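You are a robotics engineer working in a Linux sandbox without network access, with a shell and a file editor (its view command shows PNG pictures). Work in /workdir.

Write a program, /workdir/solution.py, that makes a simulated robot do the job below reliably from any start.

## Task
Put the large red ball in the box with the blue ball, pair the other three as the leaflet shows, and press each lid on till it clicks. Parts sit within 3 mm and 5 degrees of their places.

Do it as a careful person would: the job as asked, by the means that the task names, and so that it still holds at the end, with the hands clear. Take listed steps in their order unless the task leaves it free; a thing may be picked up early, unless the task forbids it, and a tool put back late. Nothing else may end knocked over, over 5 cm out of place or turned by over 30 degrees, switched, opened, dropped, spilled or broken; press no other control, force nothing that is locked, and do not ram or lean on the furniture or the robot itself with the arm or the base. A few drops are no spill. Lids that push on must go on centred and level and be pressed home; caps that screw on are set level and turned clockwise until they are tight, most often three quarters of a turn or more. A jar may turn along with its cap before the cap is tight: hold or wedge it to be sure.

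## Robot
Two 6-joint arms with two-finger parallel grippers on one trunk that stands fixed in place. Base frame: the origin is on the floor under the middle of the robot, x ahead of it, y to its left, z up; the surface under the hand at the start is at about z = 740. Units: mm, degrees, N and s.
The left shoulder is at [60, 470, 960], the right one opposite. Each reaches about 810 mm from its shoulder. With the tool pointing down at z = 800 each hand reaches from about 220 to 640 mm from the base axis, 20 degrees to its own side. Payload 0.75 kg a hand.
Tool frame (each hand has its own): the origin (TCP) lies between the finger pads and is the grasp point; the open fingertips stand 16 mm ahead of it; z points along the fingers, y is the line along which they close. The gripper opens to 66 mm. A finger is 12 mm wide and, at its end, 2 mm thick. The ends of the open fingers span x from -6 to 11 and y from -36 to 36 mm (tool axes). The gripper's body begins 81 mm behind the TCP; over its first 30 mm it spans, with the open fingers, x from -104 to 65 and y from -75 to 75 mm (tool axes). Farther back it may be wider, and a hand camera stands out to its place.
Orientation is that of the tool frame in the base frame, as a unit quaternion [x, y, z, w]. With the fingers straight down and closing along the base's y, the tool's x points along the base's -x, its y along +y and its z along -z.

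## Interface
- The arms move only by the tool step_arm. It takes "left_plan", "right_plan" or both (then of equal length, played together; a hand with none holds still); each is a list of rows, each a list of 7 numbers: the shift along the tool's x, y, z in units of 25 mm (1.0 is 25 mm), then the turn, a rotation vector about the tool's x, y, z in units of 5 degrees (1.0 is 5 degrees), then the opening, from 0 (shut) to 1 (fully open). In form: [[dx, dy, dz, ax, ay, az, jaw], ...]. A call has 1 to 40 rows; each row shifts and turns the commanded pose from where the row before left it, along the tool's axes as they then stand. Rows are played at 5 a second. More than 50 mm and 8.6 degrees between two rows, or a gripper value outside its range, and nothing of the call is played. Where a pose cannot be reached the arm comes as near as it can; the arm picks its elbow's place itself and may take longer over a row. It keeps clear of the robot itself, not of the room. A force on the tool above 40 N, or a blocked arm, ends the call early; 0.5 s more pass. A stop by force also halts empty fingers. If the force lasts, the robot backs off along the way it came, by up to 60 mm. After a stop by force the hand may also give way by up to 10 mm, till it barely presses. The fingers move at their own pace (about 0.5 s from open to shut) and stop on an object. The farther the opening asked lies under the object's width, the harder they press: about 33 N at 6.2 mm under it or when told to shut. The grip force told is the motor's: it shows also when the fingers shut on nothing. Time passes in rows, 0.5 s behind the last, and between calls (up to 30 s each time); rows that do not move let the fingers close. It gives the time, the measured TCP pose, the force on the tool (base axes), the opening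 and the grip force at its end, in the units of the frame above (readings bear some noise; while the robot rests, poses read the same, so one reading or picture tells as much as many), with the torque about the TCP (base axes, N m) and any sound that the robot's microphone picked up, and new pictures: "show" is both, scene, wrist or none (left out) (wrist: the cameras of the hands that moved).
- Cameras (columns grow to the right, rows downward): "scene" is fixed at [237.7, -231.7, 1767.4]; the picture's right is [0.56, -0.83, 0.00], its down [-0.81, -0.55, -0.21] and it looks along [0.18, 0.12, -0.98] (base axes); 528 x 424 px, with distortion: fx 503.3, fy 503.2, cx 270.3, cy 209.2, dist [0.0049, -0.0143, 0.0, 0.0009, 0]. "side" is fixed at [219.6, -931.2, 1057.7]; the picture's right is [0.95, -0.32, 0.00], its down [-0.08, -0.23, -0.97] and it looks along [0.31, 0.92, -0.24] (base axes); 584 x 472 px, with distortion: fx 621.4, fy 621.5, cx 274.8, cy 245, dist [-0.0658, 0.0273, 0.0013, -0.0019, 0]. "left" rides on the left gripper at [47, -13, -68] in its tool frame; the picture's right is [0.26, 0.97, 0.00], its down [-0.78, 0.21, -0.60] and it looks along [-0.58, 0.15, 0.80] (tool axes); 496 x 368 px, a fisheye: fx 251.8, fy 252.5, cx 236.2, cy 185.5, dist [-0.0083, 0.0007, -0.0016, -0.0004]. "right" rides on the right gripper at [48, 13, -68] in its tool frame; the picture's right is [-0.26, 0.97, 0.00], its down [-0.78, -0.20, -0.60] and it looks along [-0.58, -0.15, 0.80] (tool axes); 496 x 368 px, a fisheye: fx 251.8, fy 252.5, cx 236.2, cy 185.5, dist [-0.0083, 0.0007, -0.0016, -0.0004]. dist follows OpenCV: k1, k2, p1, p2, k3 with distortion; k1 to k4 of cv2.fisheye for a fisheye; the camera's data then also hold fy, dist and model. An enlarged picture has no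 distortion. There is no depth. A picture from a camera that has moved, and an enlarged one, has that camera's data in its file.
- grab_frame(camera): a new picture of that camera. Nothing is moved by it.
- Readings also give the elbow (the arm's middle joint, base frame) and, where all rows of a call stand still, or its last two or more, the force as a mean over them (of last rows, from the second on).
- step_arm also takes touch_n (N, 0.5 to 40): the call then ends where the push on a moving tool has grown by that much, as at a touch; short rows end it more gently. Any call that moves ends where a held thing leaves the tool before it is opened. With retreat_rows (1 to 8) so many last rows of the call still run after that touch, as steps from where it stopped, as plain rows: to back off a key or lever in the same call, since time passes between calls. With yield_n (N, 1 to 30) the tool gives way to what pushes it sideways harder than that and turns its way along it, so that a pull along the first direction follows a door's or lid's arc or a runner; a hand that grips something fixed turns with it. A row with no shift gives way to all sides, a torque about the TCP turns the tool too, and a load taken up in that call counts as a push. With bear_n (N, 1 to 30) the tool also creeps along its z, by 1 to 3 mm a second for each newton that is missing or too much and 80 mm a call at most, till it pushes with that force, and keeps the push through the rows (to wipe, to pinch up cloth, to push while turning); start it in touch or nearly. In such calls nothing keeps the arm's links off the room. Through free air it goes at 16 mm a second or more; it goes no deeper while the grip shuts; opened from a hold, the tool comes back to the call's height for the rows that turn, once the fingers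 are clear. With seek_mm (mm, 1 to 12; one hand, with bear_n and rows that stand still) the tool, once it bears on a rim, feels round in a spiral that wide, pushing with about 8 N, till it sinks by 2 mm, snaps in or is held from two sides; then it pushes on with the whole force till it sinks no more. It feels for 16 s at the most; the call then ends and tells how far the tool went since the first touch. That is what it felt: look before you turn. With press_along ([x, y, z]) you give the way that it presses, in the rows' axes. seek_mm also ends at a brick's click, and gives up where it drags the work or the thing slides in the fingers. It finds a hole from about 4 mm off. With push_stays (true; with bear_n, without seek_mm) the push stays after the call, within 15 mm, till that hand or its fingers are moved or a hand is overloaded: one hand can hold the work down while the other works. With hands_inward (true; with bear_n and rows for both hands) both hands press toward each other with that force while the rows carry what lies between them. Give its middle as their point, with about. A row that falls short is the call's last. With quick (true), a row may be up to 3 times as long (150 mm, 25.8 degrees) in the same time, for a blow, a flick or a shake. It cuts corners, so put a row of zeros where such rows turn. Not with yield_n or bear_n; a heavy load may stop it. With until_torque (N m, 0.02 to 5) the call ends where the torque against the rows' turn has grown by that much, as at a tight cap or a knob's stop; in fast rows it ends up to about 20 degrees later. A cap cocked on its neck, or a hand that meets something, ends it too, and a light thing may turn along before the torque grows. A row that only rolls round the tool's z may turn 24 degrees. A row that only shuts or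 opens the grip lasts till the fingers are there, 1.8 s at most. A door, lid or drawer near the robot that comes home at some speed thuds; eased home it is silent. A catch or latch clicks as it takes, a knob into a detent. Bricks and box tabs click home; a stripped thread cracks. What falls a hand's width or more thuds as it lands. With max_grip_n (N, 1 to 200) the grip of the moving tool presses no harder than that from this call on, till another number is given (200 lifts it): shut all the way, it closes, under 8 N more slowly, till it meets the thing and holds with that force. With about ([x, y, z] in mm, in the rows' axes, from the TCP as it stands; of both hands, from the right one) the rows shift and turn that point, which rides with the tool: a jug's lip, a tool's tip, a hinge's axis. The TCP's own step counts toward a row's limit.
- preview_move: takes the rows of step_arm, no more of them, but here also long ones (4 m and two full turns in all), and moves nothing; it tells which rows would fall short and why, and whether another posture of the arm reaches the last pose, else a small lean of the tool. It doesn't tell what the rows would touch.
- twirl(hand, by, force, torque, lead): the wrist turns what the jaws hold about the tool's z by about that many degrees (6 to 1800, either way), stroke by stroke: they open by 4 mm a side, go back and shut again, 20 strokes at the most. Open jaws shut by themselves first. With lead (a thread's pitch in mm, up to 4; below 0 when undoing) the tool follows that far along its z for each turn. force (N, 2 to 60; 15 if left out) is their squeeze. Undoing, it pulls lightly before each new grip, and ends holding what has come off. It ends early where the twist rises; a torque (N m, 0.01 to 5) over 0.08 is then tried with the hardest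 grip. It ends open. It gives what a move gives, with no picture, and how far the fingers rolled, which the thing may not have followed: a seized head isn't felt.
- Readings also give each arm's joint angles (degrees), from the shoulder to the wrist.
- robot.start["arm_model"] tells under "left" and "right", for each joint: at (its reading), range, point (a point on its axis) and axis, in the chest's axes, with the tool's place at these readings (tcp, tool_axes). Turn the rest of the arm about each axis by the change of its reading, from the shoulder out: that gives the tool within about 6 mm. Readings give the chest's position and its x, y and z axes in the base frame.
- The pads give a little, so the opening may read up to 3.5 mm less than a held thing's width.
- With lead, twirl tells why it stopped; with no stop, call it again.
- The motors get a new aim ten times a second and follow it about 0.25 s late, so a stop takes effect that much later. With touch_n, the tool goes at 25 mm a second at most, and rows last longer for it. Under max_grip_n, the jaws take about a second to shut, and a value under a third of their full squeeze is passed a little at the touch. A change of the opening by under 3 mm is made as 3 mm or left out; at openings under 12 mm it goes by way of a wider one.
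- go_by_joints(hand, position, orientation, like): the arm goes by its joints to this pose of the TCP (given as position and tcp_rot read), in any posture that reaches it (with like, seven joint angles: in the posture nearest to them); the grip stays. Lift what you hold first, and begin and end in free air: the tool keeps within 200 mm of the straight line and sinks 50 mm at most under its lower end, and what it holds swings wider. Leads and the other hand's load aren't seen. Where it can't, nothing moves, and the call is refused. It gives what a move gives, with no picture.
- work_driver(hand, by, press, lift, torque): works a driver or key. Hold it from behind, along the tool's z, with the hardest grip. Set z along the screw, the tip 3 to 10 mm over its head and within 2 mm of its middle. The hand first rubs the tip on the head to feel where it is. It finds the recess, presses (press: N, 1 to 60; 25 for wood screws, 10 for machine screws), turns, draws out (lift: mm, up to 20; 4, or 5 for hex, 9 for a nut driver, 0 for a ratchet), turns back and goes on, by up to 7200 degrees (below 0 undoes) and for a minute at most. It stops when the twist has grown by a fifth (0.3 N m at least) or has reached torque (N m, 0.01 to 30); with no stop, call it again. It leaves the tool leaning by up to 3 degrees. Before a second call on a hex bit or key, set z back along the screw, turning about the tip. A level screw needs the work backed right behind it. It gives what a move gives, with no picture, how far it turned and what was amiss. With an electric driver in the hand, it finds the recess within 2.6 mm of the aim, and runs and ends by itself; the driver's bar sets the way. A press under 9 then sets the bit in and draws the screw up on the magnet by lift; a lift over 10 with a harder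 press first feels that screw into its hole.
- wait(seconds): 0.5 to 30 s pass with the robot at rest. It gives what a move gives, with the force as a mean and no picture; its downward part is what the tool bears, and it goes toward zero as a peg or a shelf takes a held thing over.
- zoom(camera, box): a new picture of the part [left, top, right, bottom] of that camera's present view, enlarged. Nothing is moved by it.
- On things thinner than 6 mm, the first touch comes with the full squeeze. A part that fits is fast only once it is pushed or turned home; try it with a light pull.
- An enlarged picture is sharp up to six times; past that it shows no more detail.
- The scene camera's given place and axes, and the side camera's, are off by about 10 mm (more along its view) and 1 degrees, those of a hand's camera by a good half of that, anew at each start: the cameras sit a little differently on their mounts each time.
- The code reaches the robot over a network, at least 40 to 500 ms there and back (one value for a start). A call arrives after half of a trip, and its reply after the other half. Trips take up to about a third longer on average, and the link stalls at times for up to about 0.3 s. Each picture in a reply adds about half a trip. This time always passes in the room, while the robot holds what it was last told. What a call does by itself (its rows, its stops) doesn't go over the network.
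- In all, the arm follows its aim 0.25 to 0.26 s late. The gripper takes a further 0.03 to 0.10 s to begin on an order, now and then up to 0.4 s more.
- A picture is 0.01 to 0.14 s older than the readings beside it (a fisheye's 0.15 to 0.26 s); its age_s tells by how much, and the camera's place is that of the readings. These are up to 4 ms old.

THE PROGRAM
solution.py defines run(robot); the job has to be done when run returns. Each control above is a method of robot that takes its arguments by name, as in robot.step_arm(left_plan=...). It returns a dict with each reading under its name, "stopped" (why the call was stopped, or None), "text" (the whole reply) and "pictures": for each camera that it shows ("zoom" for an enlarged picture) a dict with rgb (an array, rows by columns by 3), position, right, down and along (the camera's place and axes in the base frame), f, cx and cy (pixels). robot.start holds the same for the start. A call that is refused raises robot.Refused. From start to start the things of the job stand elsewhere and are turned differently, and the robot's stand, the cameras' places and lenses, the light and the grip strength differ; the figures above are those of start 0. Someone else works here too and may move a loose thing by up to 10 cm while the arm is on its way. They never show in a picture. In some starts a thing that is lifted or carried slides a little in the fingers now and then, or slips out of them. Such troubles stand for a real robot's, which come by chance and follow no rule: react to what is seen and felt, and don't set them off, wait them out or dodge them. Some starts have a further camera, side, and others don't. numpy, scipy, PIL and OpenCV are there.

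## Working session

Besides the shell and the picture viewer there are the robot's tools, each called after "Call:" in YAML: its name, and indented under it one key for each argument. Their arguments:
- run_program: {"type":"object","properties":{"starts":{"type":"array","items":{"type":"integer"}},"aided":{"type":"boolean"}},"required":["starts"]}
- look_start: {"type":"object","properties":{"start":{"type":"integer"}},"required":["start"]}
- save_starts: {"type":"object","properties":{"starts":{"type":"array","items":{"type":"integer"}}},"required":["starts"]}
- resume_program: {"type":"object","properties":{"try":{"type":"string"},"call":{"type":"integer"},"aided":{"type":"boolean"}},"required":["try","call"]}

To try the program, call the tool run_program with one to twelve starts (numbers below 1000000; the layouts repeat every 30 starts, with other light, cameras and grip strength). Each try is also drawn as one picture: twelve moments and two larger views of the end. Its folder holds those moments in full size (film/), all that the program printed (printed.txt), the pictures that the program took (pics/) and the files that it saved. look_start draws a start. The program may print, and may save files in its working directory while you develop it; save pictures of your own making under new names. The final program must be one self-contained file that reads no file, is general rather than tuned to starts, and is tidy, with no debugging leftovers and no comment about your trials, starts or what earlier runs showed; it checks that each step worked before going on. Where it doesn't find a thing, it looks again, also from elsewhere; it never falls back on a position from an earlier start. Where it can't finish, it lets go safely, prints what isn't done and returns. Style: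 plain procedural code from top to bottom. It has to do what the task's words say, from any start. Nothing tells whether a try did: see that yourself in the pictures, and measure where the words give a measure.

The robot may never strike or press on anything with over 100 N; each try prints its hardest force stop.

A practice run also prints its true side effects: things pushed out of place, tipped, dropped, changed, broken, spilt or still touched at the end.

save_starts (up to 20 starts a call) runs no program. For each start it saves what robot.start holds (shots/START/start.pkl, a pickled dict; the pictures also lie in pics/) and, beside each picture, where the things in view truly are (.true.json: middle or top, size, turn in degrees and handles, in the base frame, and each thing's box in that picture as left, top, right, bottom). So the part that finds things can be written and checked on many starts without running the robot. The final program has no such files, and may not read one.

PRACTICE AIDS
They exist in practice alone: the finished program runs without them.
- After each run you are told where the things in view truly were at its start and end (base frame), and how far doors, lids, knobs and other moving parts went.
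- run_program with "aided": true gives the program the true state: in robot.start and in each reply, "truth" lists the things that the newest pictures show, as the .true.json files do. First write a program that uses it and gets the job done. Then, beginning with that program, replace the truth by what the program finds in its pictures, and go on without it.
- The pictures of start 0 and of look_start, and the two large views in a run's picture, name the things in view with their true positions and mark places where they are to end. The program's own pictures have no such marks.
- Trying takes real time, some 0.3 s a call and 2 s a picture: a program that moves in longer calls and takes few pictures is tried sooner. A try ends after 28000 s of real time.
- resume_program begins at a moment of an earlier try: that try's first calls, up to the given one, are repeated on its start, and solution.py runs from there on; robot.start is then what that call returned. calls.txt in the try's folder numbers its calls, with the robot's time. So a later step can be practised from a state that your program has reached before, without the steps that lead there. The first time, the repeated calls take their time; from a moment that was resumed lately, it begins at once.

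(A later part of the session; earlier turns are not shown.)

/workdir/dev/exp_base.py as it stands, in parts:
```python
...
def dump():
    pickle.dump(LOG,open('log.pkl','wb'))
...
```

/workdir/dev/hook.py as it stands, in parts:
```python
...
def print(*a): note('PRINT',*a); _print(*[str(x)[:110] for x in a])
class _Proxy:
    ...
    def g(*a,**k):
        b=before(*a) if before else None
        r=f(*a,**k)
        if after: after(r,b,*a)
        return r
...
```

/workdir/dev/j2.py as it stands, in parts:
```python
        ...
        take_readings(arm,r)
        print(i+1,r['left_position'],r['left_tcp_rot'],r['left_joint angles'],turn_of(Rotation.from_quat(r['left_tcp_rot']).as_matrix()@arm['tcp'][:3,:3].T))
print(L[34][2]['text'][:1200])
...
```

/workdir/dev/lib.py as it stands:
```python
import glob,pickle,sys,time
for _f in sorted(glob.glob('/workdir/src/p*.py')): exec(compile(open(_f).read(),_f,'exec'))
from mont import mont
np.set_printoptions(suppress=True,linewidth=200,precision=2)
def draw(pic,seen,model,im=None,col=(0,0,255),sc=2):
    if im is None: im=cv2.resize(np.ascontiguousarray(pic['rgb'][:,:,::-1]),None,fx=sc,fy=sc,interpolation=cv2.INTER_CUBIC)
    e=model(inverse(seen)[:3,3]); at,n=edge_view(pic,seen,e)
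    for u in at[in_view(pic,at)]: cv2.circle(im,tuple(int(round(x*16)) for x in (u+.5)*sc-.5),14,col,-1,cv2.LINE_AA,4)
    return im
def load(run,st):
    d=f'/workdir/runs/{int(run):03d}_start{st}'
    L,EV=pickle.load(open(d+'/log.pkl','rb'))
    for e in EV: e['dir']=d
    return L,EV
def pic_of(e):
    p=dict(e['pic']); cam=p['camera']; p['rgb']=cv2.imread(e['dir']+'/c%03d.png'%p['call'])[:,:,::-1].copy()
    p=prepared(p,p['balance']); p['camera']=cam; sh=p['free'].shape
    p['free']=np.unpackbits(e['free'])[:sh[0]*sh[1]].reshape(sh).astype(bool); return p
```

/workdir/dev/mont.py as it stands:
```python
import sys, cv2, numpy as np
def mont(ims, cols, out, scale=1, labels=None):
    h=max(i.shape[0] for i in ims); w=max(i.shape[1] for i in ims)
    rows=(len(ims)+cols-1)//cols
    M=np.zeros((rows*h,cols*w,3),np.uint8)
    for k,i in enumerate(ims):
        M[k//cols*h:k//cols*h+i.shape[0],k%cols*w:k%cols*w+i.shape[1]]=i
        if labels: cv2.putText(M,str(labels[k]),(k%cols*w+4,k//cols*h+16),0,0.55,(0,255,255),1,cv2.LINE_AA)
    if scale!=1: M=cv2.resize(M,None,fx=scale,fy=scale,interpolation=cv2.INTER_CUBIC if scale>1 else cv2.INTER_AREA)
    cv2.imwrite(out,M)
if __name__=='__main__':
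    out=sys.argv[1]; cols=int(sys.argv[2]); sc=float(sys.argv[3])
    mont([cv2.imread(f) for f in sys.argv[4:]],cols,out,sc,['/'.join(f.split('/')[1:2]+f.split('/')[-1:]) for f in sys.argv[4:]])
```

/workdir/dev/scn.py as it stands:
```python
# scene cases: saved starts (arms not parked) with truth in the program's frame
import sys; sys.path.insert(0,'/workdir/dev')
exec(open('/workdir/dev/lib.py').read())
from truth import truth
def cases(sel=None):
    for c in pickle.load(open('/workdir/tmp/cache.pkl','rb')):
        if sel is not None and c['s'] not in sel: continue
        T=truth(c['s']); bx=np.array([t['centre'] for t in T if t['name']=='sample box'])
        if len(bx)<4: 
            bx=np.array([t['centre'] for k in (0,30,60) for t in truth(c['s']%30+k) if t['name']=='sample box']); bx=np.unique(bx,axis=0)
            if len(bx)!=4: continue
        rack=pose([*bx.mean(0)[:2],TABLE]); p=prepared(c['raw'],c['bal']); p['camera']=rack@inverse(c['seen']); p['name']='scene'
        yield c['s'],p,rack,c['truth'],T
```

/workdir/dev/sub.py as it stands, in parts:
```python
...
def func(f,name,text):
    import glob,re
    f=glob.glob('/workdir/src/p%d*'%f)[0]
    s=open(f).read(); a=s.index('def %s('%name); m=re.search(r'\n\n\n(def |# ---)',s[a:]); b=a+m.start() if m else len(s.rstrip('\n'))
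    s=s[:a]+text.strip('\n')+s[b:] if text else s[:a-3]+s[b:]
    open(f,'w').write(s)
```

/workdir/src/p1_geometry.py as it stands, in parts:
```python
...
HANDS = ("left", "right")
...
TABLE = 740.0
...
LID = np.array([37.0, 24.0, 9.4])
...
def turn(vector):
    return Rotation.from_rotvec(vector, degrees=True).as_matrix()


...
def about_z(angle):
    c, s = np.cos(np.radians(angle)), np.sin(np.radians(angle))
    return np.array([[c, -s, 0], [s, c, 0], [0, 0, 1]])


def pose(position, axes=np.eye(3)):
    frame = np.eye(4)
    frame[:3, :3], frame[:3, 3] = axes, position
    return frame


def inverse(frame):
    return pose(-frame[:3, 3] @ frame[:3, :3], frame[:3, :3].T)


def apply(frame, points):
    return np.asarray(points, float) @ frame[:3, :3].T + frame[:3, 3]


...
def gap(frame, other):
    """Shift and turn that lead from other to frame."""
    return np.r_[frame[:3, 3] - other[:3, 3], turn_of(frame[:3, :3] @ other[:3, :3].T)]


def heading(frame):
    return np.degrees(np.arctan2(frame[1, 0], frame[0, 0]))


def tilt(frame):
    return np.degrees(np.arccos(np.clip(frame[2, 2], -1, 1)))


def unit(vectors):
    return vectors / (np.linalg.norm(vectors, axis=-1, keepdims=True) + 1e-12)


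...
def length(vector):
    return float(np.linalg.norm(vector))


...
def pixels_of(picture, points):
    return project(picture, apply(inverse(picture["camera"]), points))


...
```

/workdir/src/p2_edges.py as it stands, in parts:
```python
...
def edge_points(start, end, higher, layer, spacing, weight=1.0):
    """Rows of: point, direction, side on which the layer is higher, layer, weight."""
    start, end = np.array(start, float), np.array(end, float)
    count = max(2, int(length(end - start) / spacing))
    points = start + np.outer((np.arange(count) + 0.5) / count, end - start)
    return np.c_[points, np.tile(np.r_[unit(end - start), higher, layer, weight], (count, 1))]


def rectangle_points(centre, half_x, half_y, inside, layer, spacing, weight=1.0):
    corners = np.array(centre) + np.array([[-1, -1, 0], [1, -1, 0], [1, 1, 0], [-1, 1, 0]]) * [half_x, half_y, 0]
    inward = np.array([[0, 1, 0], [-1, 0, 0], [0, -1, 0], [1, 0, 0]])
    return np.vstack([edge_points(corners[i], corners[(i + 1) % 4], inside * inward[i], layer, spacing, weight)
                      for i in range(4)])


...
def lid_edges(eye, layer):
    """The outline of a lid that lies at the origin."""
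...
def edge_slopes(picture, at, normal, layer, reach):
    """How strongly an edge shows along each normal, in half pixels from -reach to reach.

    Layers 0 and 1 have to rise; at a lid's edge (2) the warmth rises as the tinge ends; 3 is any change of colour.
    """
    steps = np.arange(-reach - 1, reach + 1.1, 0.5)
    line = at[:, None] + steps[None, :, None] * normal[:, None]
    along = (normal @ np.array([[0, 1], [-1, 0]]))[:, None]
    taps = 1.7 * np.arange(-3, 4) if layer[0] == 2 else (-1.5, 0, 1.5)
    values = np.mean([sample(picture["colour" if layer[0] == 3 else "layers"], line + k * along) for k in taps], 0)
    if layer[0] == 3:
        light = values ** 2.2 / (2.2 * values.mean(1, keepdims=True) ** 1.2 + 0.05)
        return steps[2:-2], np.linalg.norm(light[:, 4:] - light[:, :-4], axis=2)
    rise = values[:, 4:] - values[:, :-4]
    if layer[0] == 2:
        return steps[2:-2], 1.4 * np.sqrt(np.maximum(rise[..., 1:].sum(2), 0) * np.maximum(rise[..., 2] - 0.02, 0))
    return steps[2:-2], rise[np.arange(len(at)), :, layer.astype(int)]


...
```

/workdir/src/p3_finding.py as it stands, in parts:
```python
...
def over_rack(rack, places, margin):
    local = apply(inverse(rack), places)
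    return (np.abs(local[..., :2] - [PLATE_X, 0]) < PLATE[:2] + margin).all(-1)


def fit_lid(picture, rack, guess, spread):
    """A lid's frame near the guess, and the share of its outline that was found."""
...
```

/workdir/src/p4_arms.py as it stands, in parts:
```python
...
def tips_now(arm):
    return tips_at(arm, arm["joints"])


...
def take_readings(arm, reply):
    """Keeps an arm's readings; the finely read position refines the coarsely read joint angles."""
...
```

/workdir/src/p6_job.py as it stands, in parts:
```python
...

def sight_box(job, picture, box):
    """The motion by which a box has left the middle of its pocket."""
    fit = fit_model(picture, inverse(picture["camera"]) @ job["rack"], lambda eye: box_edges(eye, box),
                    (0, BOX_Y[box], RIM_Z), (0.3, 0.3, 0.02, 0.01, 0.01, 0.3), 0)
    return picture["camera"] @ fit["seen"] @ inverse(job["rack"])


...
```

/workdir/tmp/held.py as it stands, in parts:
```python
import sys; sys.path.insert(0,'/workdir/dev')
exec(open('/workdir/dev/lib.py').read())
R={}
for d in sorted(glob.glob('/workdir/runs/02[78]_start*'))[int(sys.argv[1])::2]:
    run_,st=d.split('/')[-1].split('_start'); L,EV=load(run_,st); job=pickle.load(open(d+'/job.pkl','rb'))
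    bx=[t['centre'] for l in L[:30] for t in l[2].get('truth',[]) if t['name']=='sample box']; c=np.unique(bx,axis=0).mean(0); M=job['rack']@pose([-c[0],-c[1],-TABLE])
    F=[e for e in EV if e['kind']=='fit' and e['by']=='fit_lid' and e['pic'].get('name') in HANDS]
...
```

View /workdir/tmp/m.png

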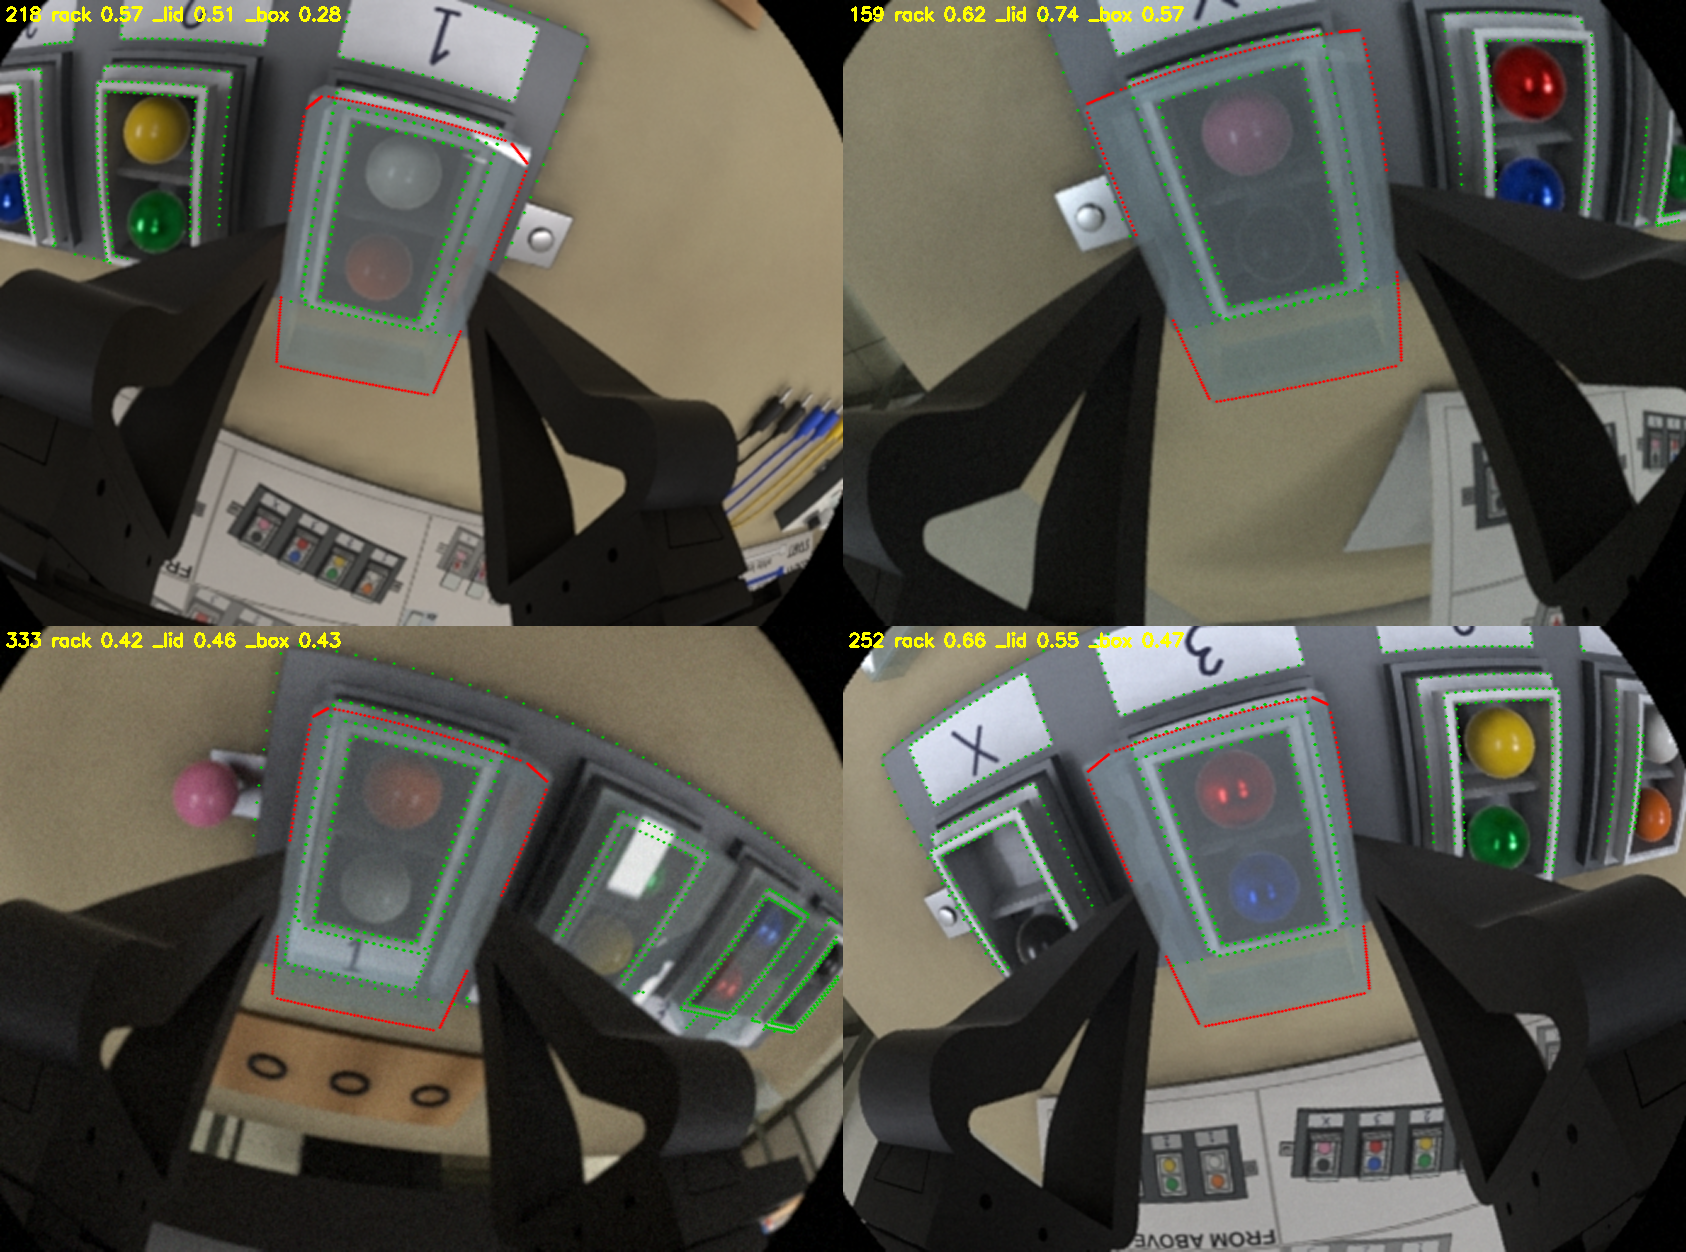

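```bash
cd /workdir && cat > tmp/z.py <<'E'
import sys; sys.path.insert(0,'/workdir/dev')
exec(open('/workdir/dev/lib.py').read())
rows=[]
for run_,st,call in eval(sys.argv[1]):
    L,EV=load(run_,st); job=pickle.load(open(EV[0]['dir']+'/job.pkl','rb'))
    bx=[t['centre'] for l in L[:30] for t in l[2].get('truth',[]) if t['name']=='sample box']; c=np.unique(bx,axis=0).mean(0); M=job['rack']@pose([-c[0],-c[1],-TABLE])
    e=[e for e in EV if e['pic'].get('call')==call and e.get('by')=='fit_lid'][0]; p=pic_of(e); g=p['camera']@e['fit']['seen']
    tr=min([x for x in L[call-1][2]['truth'] if x['name']=='box lid'],key=lambda x:length(apply(M,x['centre'])-g[:3,3]))
    T=M@pose(tr['centre'],about_z(tr['yaw']+90)); sc=3
    a=np.clip(p['colour'][:,:,::-1]*150,0,255).astype(np.uint8); b=np.clip(128+p['layers'][...,2]*300,0,255).astype(np.uint8)[...,None].repeat(3,2)
    ims=[cv2.resize(x,None,fx=sc,fy=sc,interpolation=cv2.INTER_CUBIC) for x in(a,b,a)]
    draw(p,e['fit']['seen'],lambda eye:lid_edges(eye,1)[::3],ims[2],(0,0,255),sc)
    if over_rack(job['rack'],g[:3,3],0): draw(p,inverse(p['camera'])@T,lambda eye:np.vstack([lid_edges(eye,1),rectangle_points((0,0,9.4),37,24,1,0,1)])[::3],ims[2],(0,255,0),sc)
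    u=(pixels_of(p,g[:3,3])*sc).astype(int); y=max(u[1]-370,0)
    rows.append(np.hstack([i[y:y+620,u[0]-300:u[0]+300] for i in ims]))
cv2.imwrite('/workdir/tmp/m.png',np.vstack(rows))
E
python3 tmp/z.py "[(28,11,329),(28,11,333),(28,1,218)]"
```

```text
(no output)
```

View /workdir/tmp/m.png

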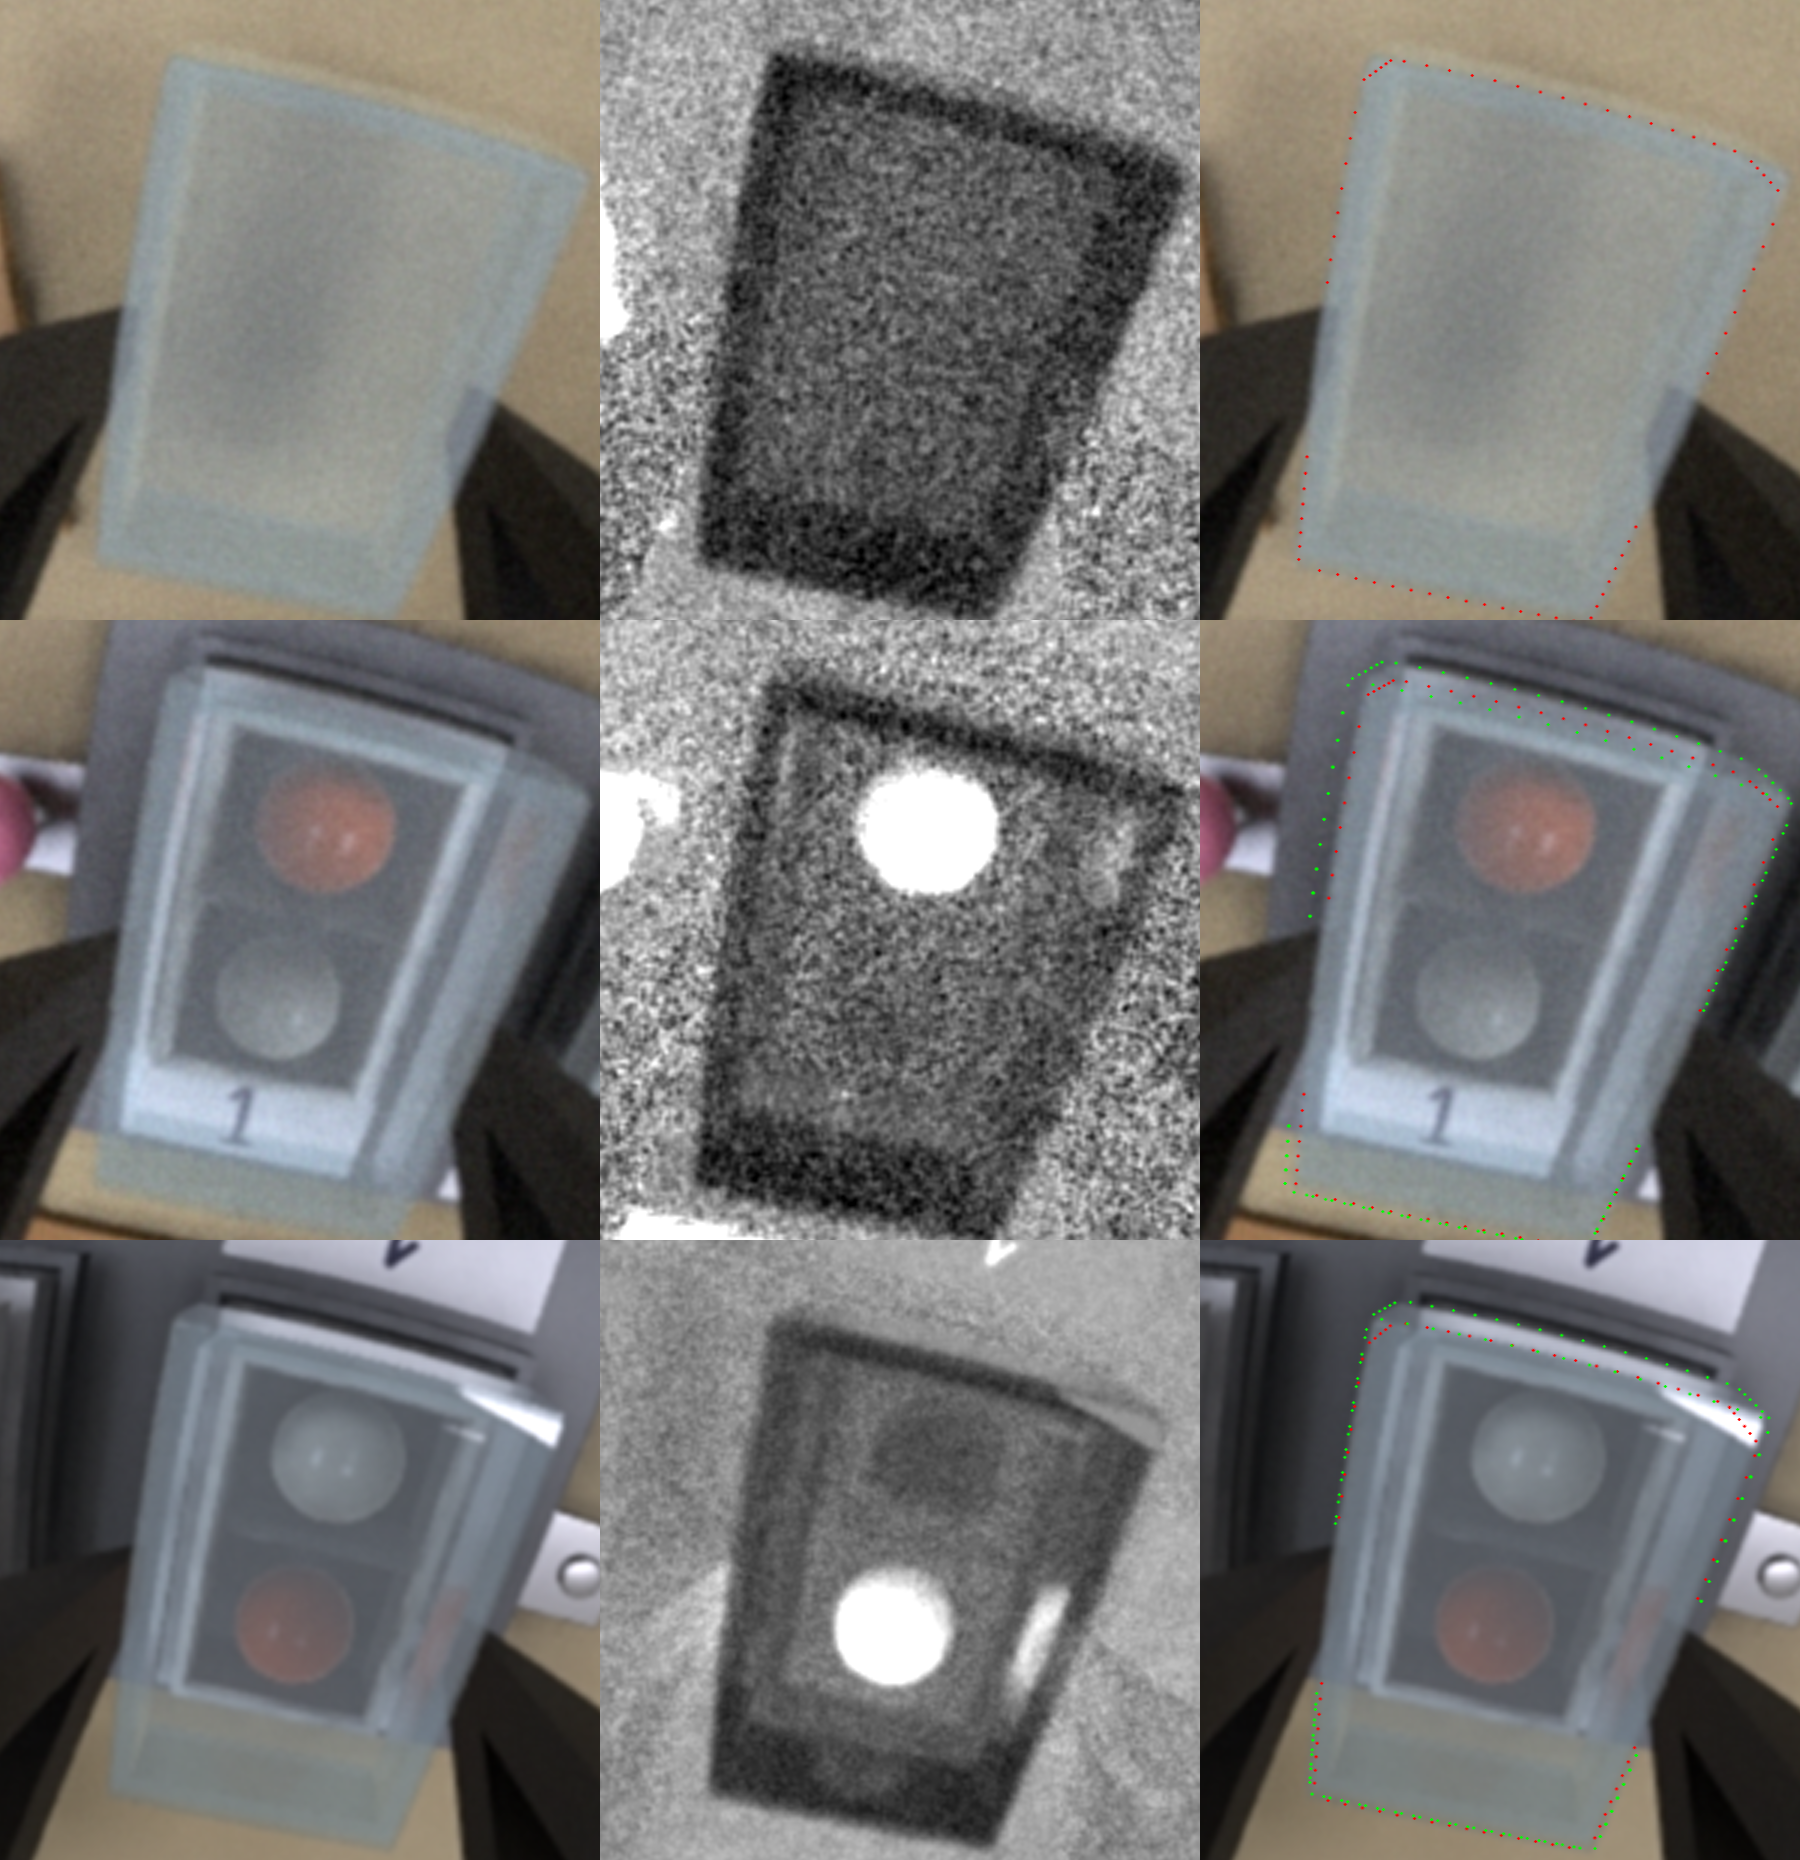

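```bash
cd /workdir && cat dev/sub.py; cat > tmp/held.py <<'E'
import sys; sys.path.insert(0,'/workdir/dev')
exec(open('/workdir/dev/lib.py').read())
def lid_edges(eye, layer):
    parts = []
    for axis in range(3):
        along, one, other = np.roll(np.eye(3), axis, 0)
        for a in (one, -one):
            for b in (other, -other):
                middle, half = (a + b) * LID, along * (LID - 1)
                if (unit(eye - a * LID) @ a > TH) != (unit(eye - b * LID) @ b > TH):
                    parts.append(edge_points(middle - half, middle + half, a + b, layer, 1.0))
    return np.vstack(parts)
R={}
for d in sorted(glob.glob('/workdir/runs/02[78]_start*'))[int(sys.argv[1])::2]:
    run_,st=d.split('/')[-1].split('_start'); L,EV=load(run_,st); job=pickle.load(open(d+'/job.pkl','rb'))
    bx=[t['centre'] for l in L[:30] for t in l[2].get('truth',[]) if t['name']=='sample box']; c=np.unique(bx,axis=0).mean(0); M=job['rack']@pose([-c[0],-c[1],-TABLE])
    F=[e for e in EV if e['kind']=='fit' and e['by']=='fit_lid' and e['pic'].get('name') in HANDS]
    def tips(arm,call):
        while 'left_position' not in L[call-1][2]: call-=1
        take_readings(arm,L[call-1][2]); return tips_now(arm)
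    for i,e in enumerate(F):
      if e['spread'][1]!=1 or i+1>=len(F) or F[i+1]['spread'][1]!=0.3: continue
      arm=job['arms'][e['pic']['name']]; t=F[i-1]; pt,p=pic_of(t),pic_of(e); Q=[(o,pic_of(o)) for o in F[i+1:i+3] if o['spread'][1]==0.3]
      for TH in (0,0.15,0.3,0.45):
        pt['camera']=tips(arm,t['n'])@arm['mount']
        lid,s0=fit_lid(pt,job['rack'],pt['camera']@t['fit']['seen'],(2,2,1,.3,.3,2)); g=tips(arm,e['n']-2)
        geo=inverse(lid)@g
        ax=geo[:3,1]*np.sign(geo[1,1]); geo=pose(geo[:3,3]*[1,0,1],turn(np.degrees(np.cross(ax,[0,1,0])))@geo[:3,:3])
        T=p['camera']@inverse(arm['mount']); l,s1=fit_lid(p,job['rack'],T@inverse(geo),(2,.5,2,.5,.5,.5)); h0=inverse(l)@T
        for o,q in Q:
            T=q['camera']@inverse(arm['mount'])
            tr=min([x for x in L[o['pic']['call']-1][2]['truth'] if x['name']=='box lid'],key=lambda x:length(apply(M,x['centre'])-T[:3,3]))
            bf=[x for x in EV if x['pic'].get('call')==o['pic']['call'] and x.get('by')=='sight_box'][0]; Bm=q['camera']@bf['fit']['seen']@inverse(job['rack'])
            for k,s in dict(loose=(2,.3,3,.5,3,.5),tight=(2,.3,3,.1,.1,.3)).items():
                l,s2=fit_lid(q,job['rack'],T@inverse(h0),s)
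                for kk,ll in dict(pic=l,box=inverse(Bm)@l,model=tips(arm,o['n'])@inverse(T)@l).items():
                    R.setdefault((TH,k,kk),[]).append(np.r_[ll[:3,3]-apply(M,tr['centre']),tilt(ll)-tr['tilt'],(heading(inverse(job['rack'])@ll)-tr['yaw'])%180-90,s0,s1,s2,int(st),o['n'],gap(l,T@inverse(h0))])
pickle.dump(R,open(f'/workdir/tmp/held{sys.argv[1]}.pkl','wb'))
E
cat > tmp/heldr.py <<'E'
import pickle,numpy as np
np.set_printoptions(suppress=True,precision=2,linewidth=170)
A,B=[pickle.load(open(f'/workdir/tmp/held{i}.pkl','rb')) for i in(0,1)]
R={k:np.array(A[k]+B[k]) for k in A}
if __name__=='__main__':
  for k,v in R.items():
    if k[2]=='pic' or k[0]==0.3: print(k,'rms',np.sqrt((v[:,:5]**2).mean(0)),'mean',v[:,[0,1,2,5,6,7]].mean(0),'max',np.abs(v[:,:4]).max(0))
E
(python3 tmp/held.py 0 & python3 tmp/held.py 1; wait); python3 tmp/heldr.py
```

```text
def sub(f,a,b):
    import glob
    f=glob.glob('/workdir/src/p%d*'%f)[0]
    s=open(f).read(); assert s.count(a)==1,(f,a,s.count(a)); open(f,'w').write(s.replace(a,b))
def func(f,name,text):
    import glob,re
    f=glob.glob('/workdir/src/p%d*'%f)[0]
    s=open(f).read(); a=s.index('def %s('%name); m=re.search(r'\n\n\n(def |# ---)',s[a:]); b=a+m.start() if m else len(s.rstrip('\n'))
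    s=s[:a]+text.strip('\n')+s[b:] if text else s[:a-3]+s[b:]
    open(f,'w').write(s)
(0, 'loose', 'pic') rms [0.82 0.44 1.23 1.01 0.3 ] mean [-0.07 -0.14 -1.03  0.85  0.84  0.69] max [3.5  2.   3.59 6.29]
(0, 'tight', 'pic') rms [0.84 0.45 1.16 0.93 0.28] mean [-0.1  -0.13 -0.97  0.85  0.84  0.66] max [3.41 1.99 3.18 4.93]
(0.15, 'loose', 'pic') rms [0.63 0.44 1.15 1.02 0.29] mean [-0.07 -0.14 -0.97  0.87  0.84  0.7 ] max [3.5  2.   3.17 6.29]
(0.15, 'tight', 'pic') rms [0.61 0.45 1.07 0.89 0.27] mean [-0.08 -0.13 -0.89  0.87  0.84  0.66] max [3.41 1.99 2.38 4.93]
(0.3, 'loose', 'pic') rms [0.48 0.45 1.18 1.11 0.29] mean [-0.11 -0.13 -0.92  0.87  0.85  0.69] max [1.6  2.   3.6  6.29]
(0.3, 'loose', 'box') rms [0.5  0.5  1.18 1.11 0.3 ] mean [-0.07 -0.17 -0.92  0.87  0.85  0.69] max [1.6  2.27 3.6  6.29]
(0.3, 'loose', 'model') rms [0.45 0.45 1.03 1.11 0.29] mean [-0.07 -0.14 -0.77  0.87  0.85  0.69] max [1.5  1.58 3.59 6.22]
(0.3, 'tight', 'pic') rms [0.57 0.45 1.08 0.86 0.27] mean [-0.08 -0.13 -0.9   0.87  0.85  0.66] max [4.11 1.99 3.09 4.93]
(0.3, 'tight', 'box') rms [0.59 0.5  1.08 0.86 0.28] mean [-0.04 -0.17 -0.9   0.87  0.85  0.66] max [4.09 2.26 3.09 4.93]
(0.3, 'tight', 'model') rms [0.57 0.46 0.95 0.88 0.27] mean [-0.05 -0.14 -0.75  0.87  0.85  0.66] max [4.35 1.56 3.09 4.94]
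(0.45, 'loose', 'pic') rms [0.46 0.45 1.21 1.16 0.3 ] mean [-0.12 -0.14 -0.9   0.87  0.85  0.7 ] max [1.42 2.   3.97 6.29]
(0.45, 'tight', 'pic') rms [0.57 0.45 1.08 0.86 0.27] mean [-0.08 -0.13 -0.9   0.87  0.85  0.66] max [4.11 1.99 3.09 4.93]
```

```bash
cd /workdir && python3 - <<'E'
import sys; sys.path.insert(0,'tmp')
from heldr import *
np.set_printoptions(precision=1)
v,w=R[0.3,'loose','model'],R[0.3,'tight','model']
m=(np.abs(v[:,:2]).max(1)>1.05)|(np.abs(w[:,:2]).max(1)>1.05)|(np.abs(v[:,3])>1.8)|(np.abs(w[:,3])>1.8)
print('st call | loose err x y z tilt share moved x z pitch | tight err')
print(np.c_[v[m][:,8:10],v[m][:,:4],v[m][:,7]*10,v[m][:,[10,12,14]],w[m][:,:4],w[m][:,7]*10])
E
```

```text
st call | loose err x y z tilt share moved x z pitch | tight err
[[ 17.  204.    1.5   0.2   0.7   3.7   4.1   1.5   0.7  -4.2  -0.1   0.3  -0.5   0.6   5.8]
 [ 17.  206.   -0.9   0.4   3.6   4.1   3.8  -0.9   3.3  -6.    4.4  -0.   -3.1   0.2   7. ]
 [ 17.  288.   -0.5  -1.1  -1.3  -0.4   5.9   0.2   0.1   0.1  -0.5  -1.1  -1.3  -0.4   5.9]
 [ 17.  330.   -0.3  -1.   -1.3  -0.4   6.4   0.1  -0.   -0.3  -0.3  -1.1  -1.3  -1.    6. ]
 [ 26.  201.   -0.2  -0.   -0.7  -0.9   6.2  -0.2  -3.5   1.   -0.4  -0.1  -0.6  -1.9   5.9]
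 [ 26.  203.   -0.4  -1.2  -0.9  -0.7   5.9  -0.1  -3.8   0.9  -0.5  -1.2  -0.9  -0.2   5.9]
 [ 11.  294.    0.1   0.1  -0.6   1.9   6.3  -0.   -4.5  -1.9  -0.    0.5  -1.5   0.4   5.9]
 [  2.  312.   -0.1   0.1  -0.4   2.5   7.3   0.    0.2   1.2  -0.1   0.2  -0.6   3.    6.5]
 [  2.  314.   -0.4  -0.6  -0.5   2.3   6.3  -0.6   0.4   0.7  -0.4  -0.6  -0.6   3.    5.9]
 [  6.  168.   -0.3   0.2  -0.5   1.9   6.8   0.2  -8.7  -1.9  -0.5   0.5  -1.6   0.1   6.7]
 [  6.  243.    0.2   0.4  -1.3  -0.2   7.3   0.   -4.6   2.2   0.    0.6  -0.9  -2.1   6.7]
 [ 16.  206.    0.4  -0.4  -2.7   6.2   6.1   0.2  -2.6   6.4   0.3  -0.1   0.   -0.1   5.9]
 [ 16.  244.   -0.8  -0.3  -1.6  -0.7   6.2  -0.6  -9.2   4.2  -0.5  -0.5   0.4  -4.9   5.5]
 [ 16.  246.    0.3   0.6  -0.5  -0.5   6.5   0.3  -8.7   4.5   0.4   0.4   1.4   2.9   5.9]
 [ 10.  162.   -0.7  -0.4  -0.7   2.1   6.3   0.1   0.6  -1.8  -0.6  -0.5  -0.9   0.2   5.9]
 [ 10.  217.    0.3   0.4   0.3   2.    6.4   0.3   1.3  -1.9   0.1   0.4  -0.6   0.1   5.6]
 [ 10.  219.    0.1   0.5   0.3  -1.8   7.5   0.2   1.4  -2.2  -0.1   0.6  -0.9   0.    6.2]
 [ 15.  265.   -0.2  -0.3  -0.4   2.    6.8   0.    0.9  -2.   -0.2  -0.4  -1.2   0.3   6.3]
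 [  9.  186.   -1.2  -1.6  -1.4   0.2   7.4   0.   -0.2  -1.   -1.1  -1.6  -1.5  -0.3   7.1]]
```

```bash
cd /workdir && python3 - <<'E'
import sys; sys.path.insert(0,'dev'); from sub import *
func(2,'lid_edges','''
def lid_edges(eye, layer):
    """The outline of a lid that lies at the origin. A clear face does not show at a grazing angle."""
    parts = []
    for axis in range(3):
        along, one, other = np.roll(np.eye(3), axis, 0)
        for a in (one, -one):
            for b in (other, -other):
                middle, half = (a + b) * LID, along * (LID - 1)
                if (unit(eye - a * LID) @ a > 0.3) != (unit(eye - b * LID) @ b > 0.3):
                    parts.append(edge_points(middle - half, middle + half, a + b, layer, 1.0))
    return np.vstack(parts)
''')
E
awk -F'[][]' '$2>=190 && $2<=208' runs/027_start17/notes.txt | cut -c1-120; python3 tmp/z.py "[(27,17,204),(27,16,206),(28,2,312)]"
```

```text
[190] moved travel 793.00 [-1.5 0.2 -6.5 0.2 0.5 -0. ] F [5.2 -5. -1.9]
[191] lid 0.76 [585. -41. 748.] [-0.5 -5.3 -1.3 -0.3 0.1 0. ]
[194] lid 0.75 [583. -40. 748.] [-1.4 -0.8 0. -0.1 0.2 0.1]
[197] settle 3 [1.5 -0.4 0.8 -0.3 -0.3 0.2]
[199] grip 47.00 33.10
[200] lid 0.67 [586. -40. 772.] [0.9 -0.2 0.1 0.1 -0.2 -0.4]
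[200] PUT_LID left 0 [464. 67. 775.] [6. 0.] q [-56. 53. 78. 54. 38. -98.]
[204] sight True 0.61 520 [0.6 0.8 0.2 -0. -0.1 0.1]
[204] lid 0.75 [491. 70. 791.] [-0.1 0.1 -0.4 -0.2 0.1 -0.4]
[204] box [-0. -0.1 0. ] 0.58
[206] sight True 0.60 506 [-0.2 0.6 -0. -0.1 0.2 0.1]
[206] lid 0.85 [489. 68. 781.] [-0.5 -0.2 0.2 0.1 0.3 0.6]
[206] box [0. -0.1 -0.1] 0.58
[208] settle 2 [-0.4 -0.1 -0.3 -0. 0.1 -0.1]
```

View /workdir/tmp/m.png

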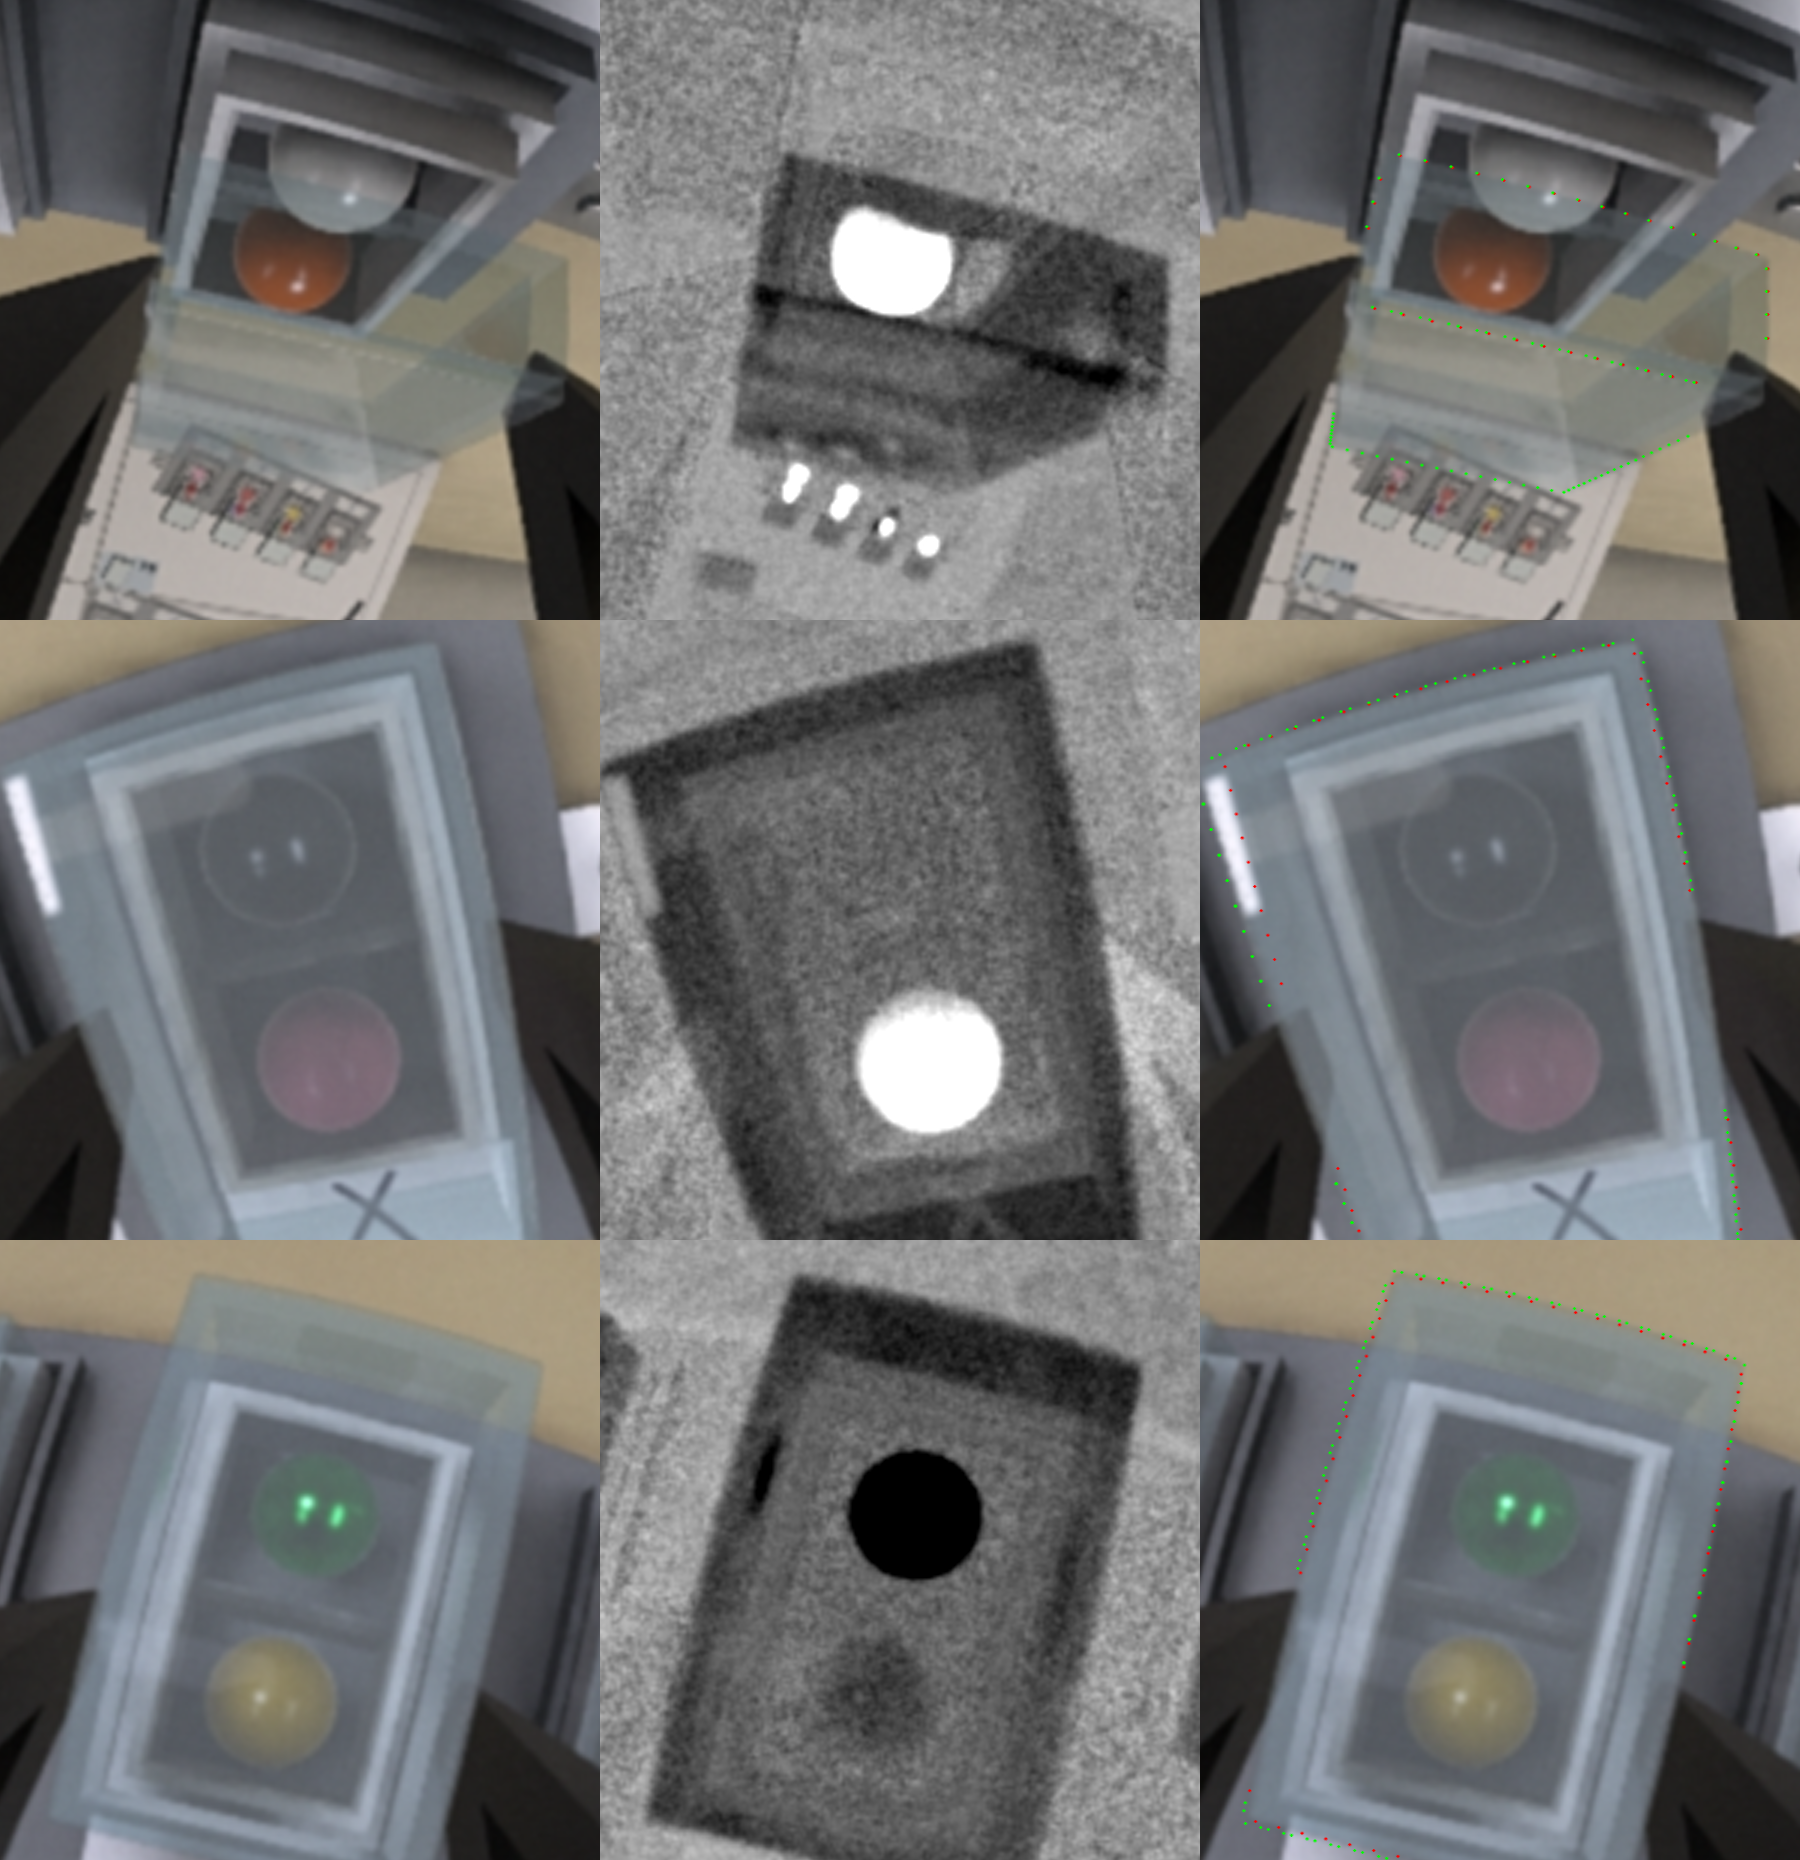

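```bash
cd /workdir && python3 - <<'E'
import sys; sys.path.insert(0,'dev'); from sub import *
func(2,'lid_edges','''
def lid_edges(eye, layer):
    """The outline of a lid that lies at the origin. Its clear walls do not show at a grazing angle."""
    parts = []
    for axis in range(3):
        along, one, other = np.roll(np.eye(3), axis, 0)
        for a in (one, -one):
            for b in (other, -other):
                middle, half = (a + b) * LID, along * (LID - 1)
                shows = [unit(eye - face * LID) @ face > (0 if face[2] else 0.35) for face in (a, b)]
                if shows[0] != shows[1]:
                    parts.append(edge_points(middle - half, middle + half, a + b, layer, 1.0))
    return np.vstack(parts)
''')
sub(2,'''        return steps[2:-2], 1.4 * np.sqrt(np.maximum(rise[..., 1:].sum(2), 0) * np.maximum(rise[..., 2] - 0.02, 0))''',
'''        both = np.maximum(rise[..., 1:].sum(2), 0) * np.maximum(rise[..., 2] - 0.02, 0)
        no_glare = np.clip(2 - rise[..., 0] / 0.1, 0, 1)
        return steps[2:-2], 1.4 * np.sqrt(both) * no_glare''')
E
sed -i '/^def lid_edges/,/return np.vstack(parts)/d; s/for TH in (0,0.15,0.3,0.45)/for TH in (0.3,)/' tmp/held.py; (python3 tmp/held.py 0 & python3 tmp/held.py 1; wait); python3 tmp/heldr.py; cat tmp/fl.py
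```

```text
(0.3, 'loose', 'pic') rms [0.46 0.44 1.12 0.84 0.29] mean [-0.09 -0.13 -0.96  0.87  0.85  0.69] max [1.42 1.99 2.88 2.71]
(0.3, 'loose', 'box') rms [0.48 0.5  1.12 0.84 0.3 ] mean [-0.05 -0.17 -0.96  0.87  0.85  0.69] max [1.54 2.26 2.88 2.71]
(0.3, 'loose', 'model') rms [0.43 0.45 0.97 0.86 0.29] mean [-0.06 -0.14 -0.81  0.87  0.85  0.69] max [1.11 1.56 2.01 2.52]
(0.3, 'tight', 'pic') rms [0.45 0.44 1.07 0.86 0.27] mean [-0.1  -0.13 -0.9   0.87  0.85  0.66] max [1.37 2.   2.32 4.93]
(0.3, 'tight', 'box') rms [0.47 0.5  1.07 0.86 0.28] mean [-0.06 -0.17 -0.9   0.87  0.85  0.66] max [1.5  2.27 2.32 4.93]
(0.3, 'tight', 'model') rms [0.43 0.46 0.94 0.88 0.27] mean [-0.07 -0.14 -0.76  0.87  0.85  0.66] max [1.17 1.58 2.04 4.93]
exec(open('/workdir/dev/scn.py').read())
_f=fit_lid; _p=peaks; S=[]
def fit_lid(*a):
    r=_f(*a); S.append(r); return r
n=0;E=[]
for s,p,rack,tr,T in cases():
    lf=find_leaflet(p,rack); S.clear(); L=find_lids(p,rack,lf,set())
    tl=[t for t in T if t['name']=='box lid']
    for l in L:
        d=min(length(l[:2,3]-t['centre'][:2]) for t in tl)
        if d>4: print(s,'false',l[:3,3].round(),round(d),[round(x[1],2) for x in S if x[0] is l])
        else: E.append(d)
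    for t in tr:
        if t['name']=='box lid' and not any(length(l[:2,3]-t['centre'][:2])<4 for l in L):
            dark=(flat_view(p,pose(t['centre'],about_z(t['yaw']+90)),40,27,3)['rgb'].mean(2)<.45).mean()
            if dark<.1: print(s,'missed',t['centre'],round(dark,2),[(x[0][:2,3].round(),round(x[1],2)) for x in S if length(x[0][:2,3]-t['centre'][:2])<30])
print(len(E),np.percentile(E,[50,90,100]))
```

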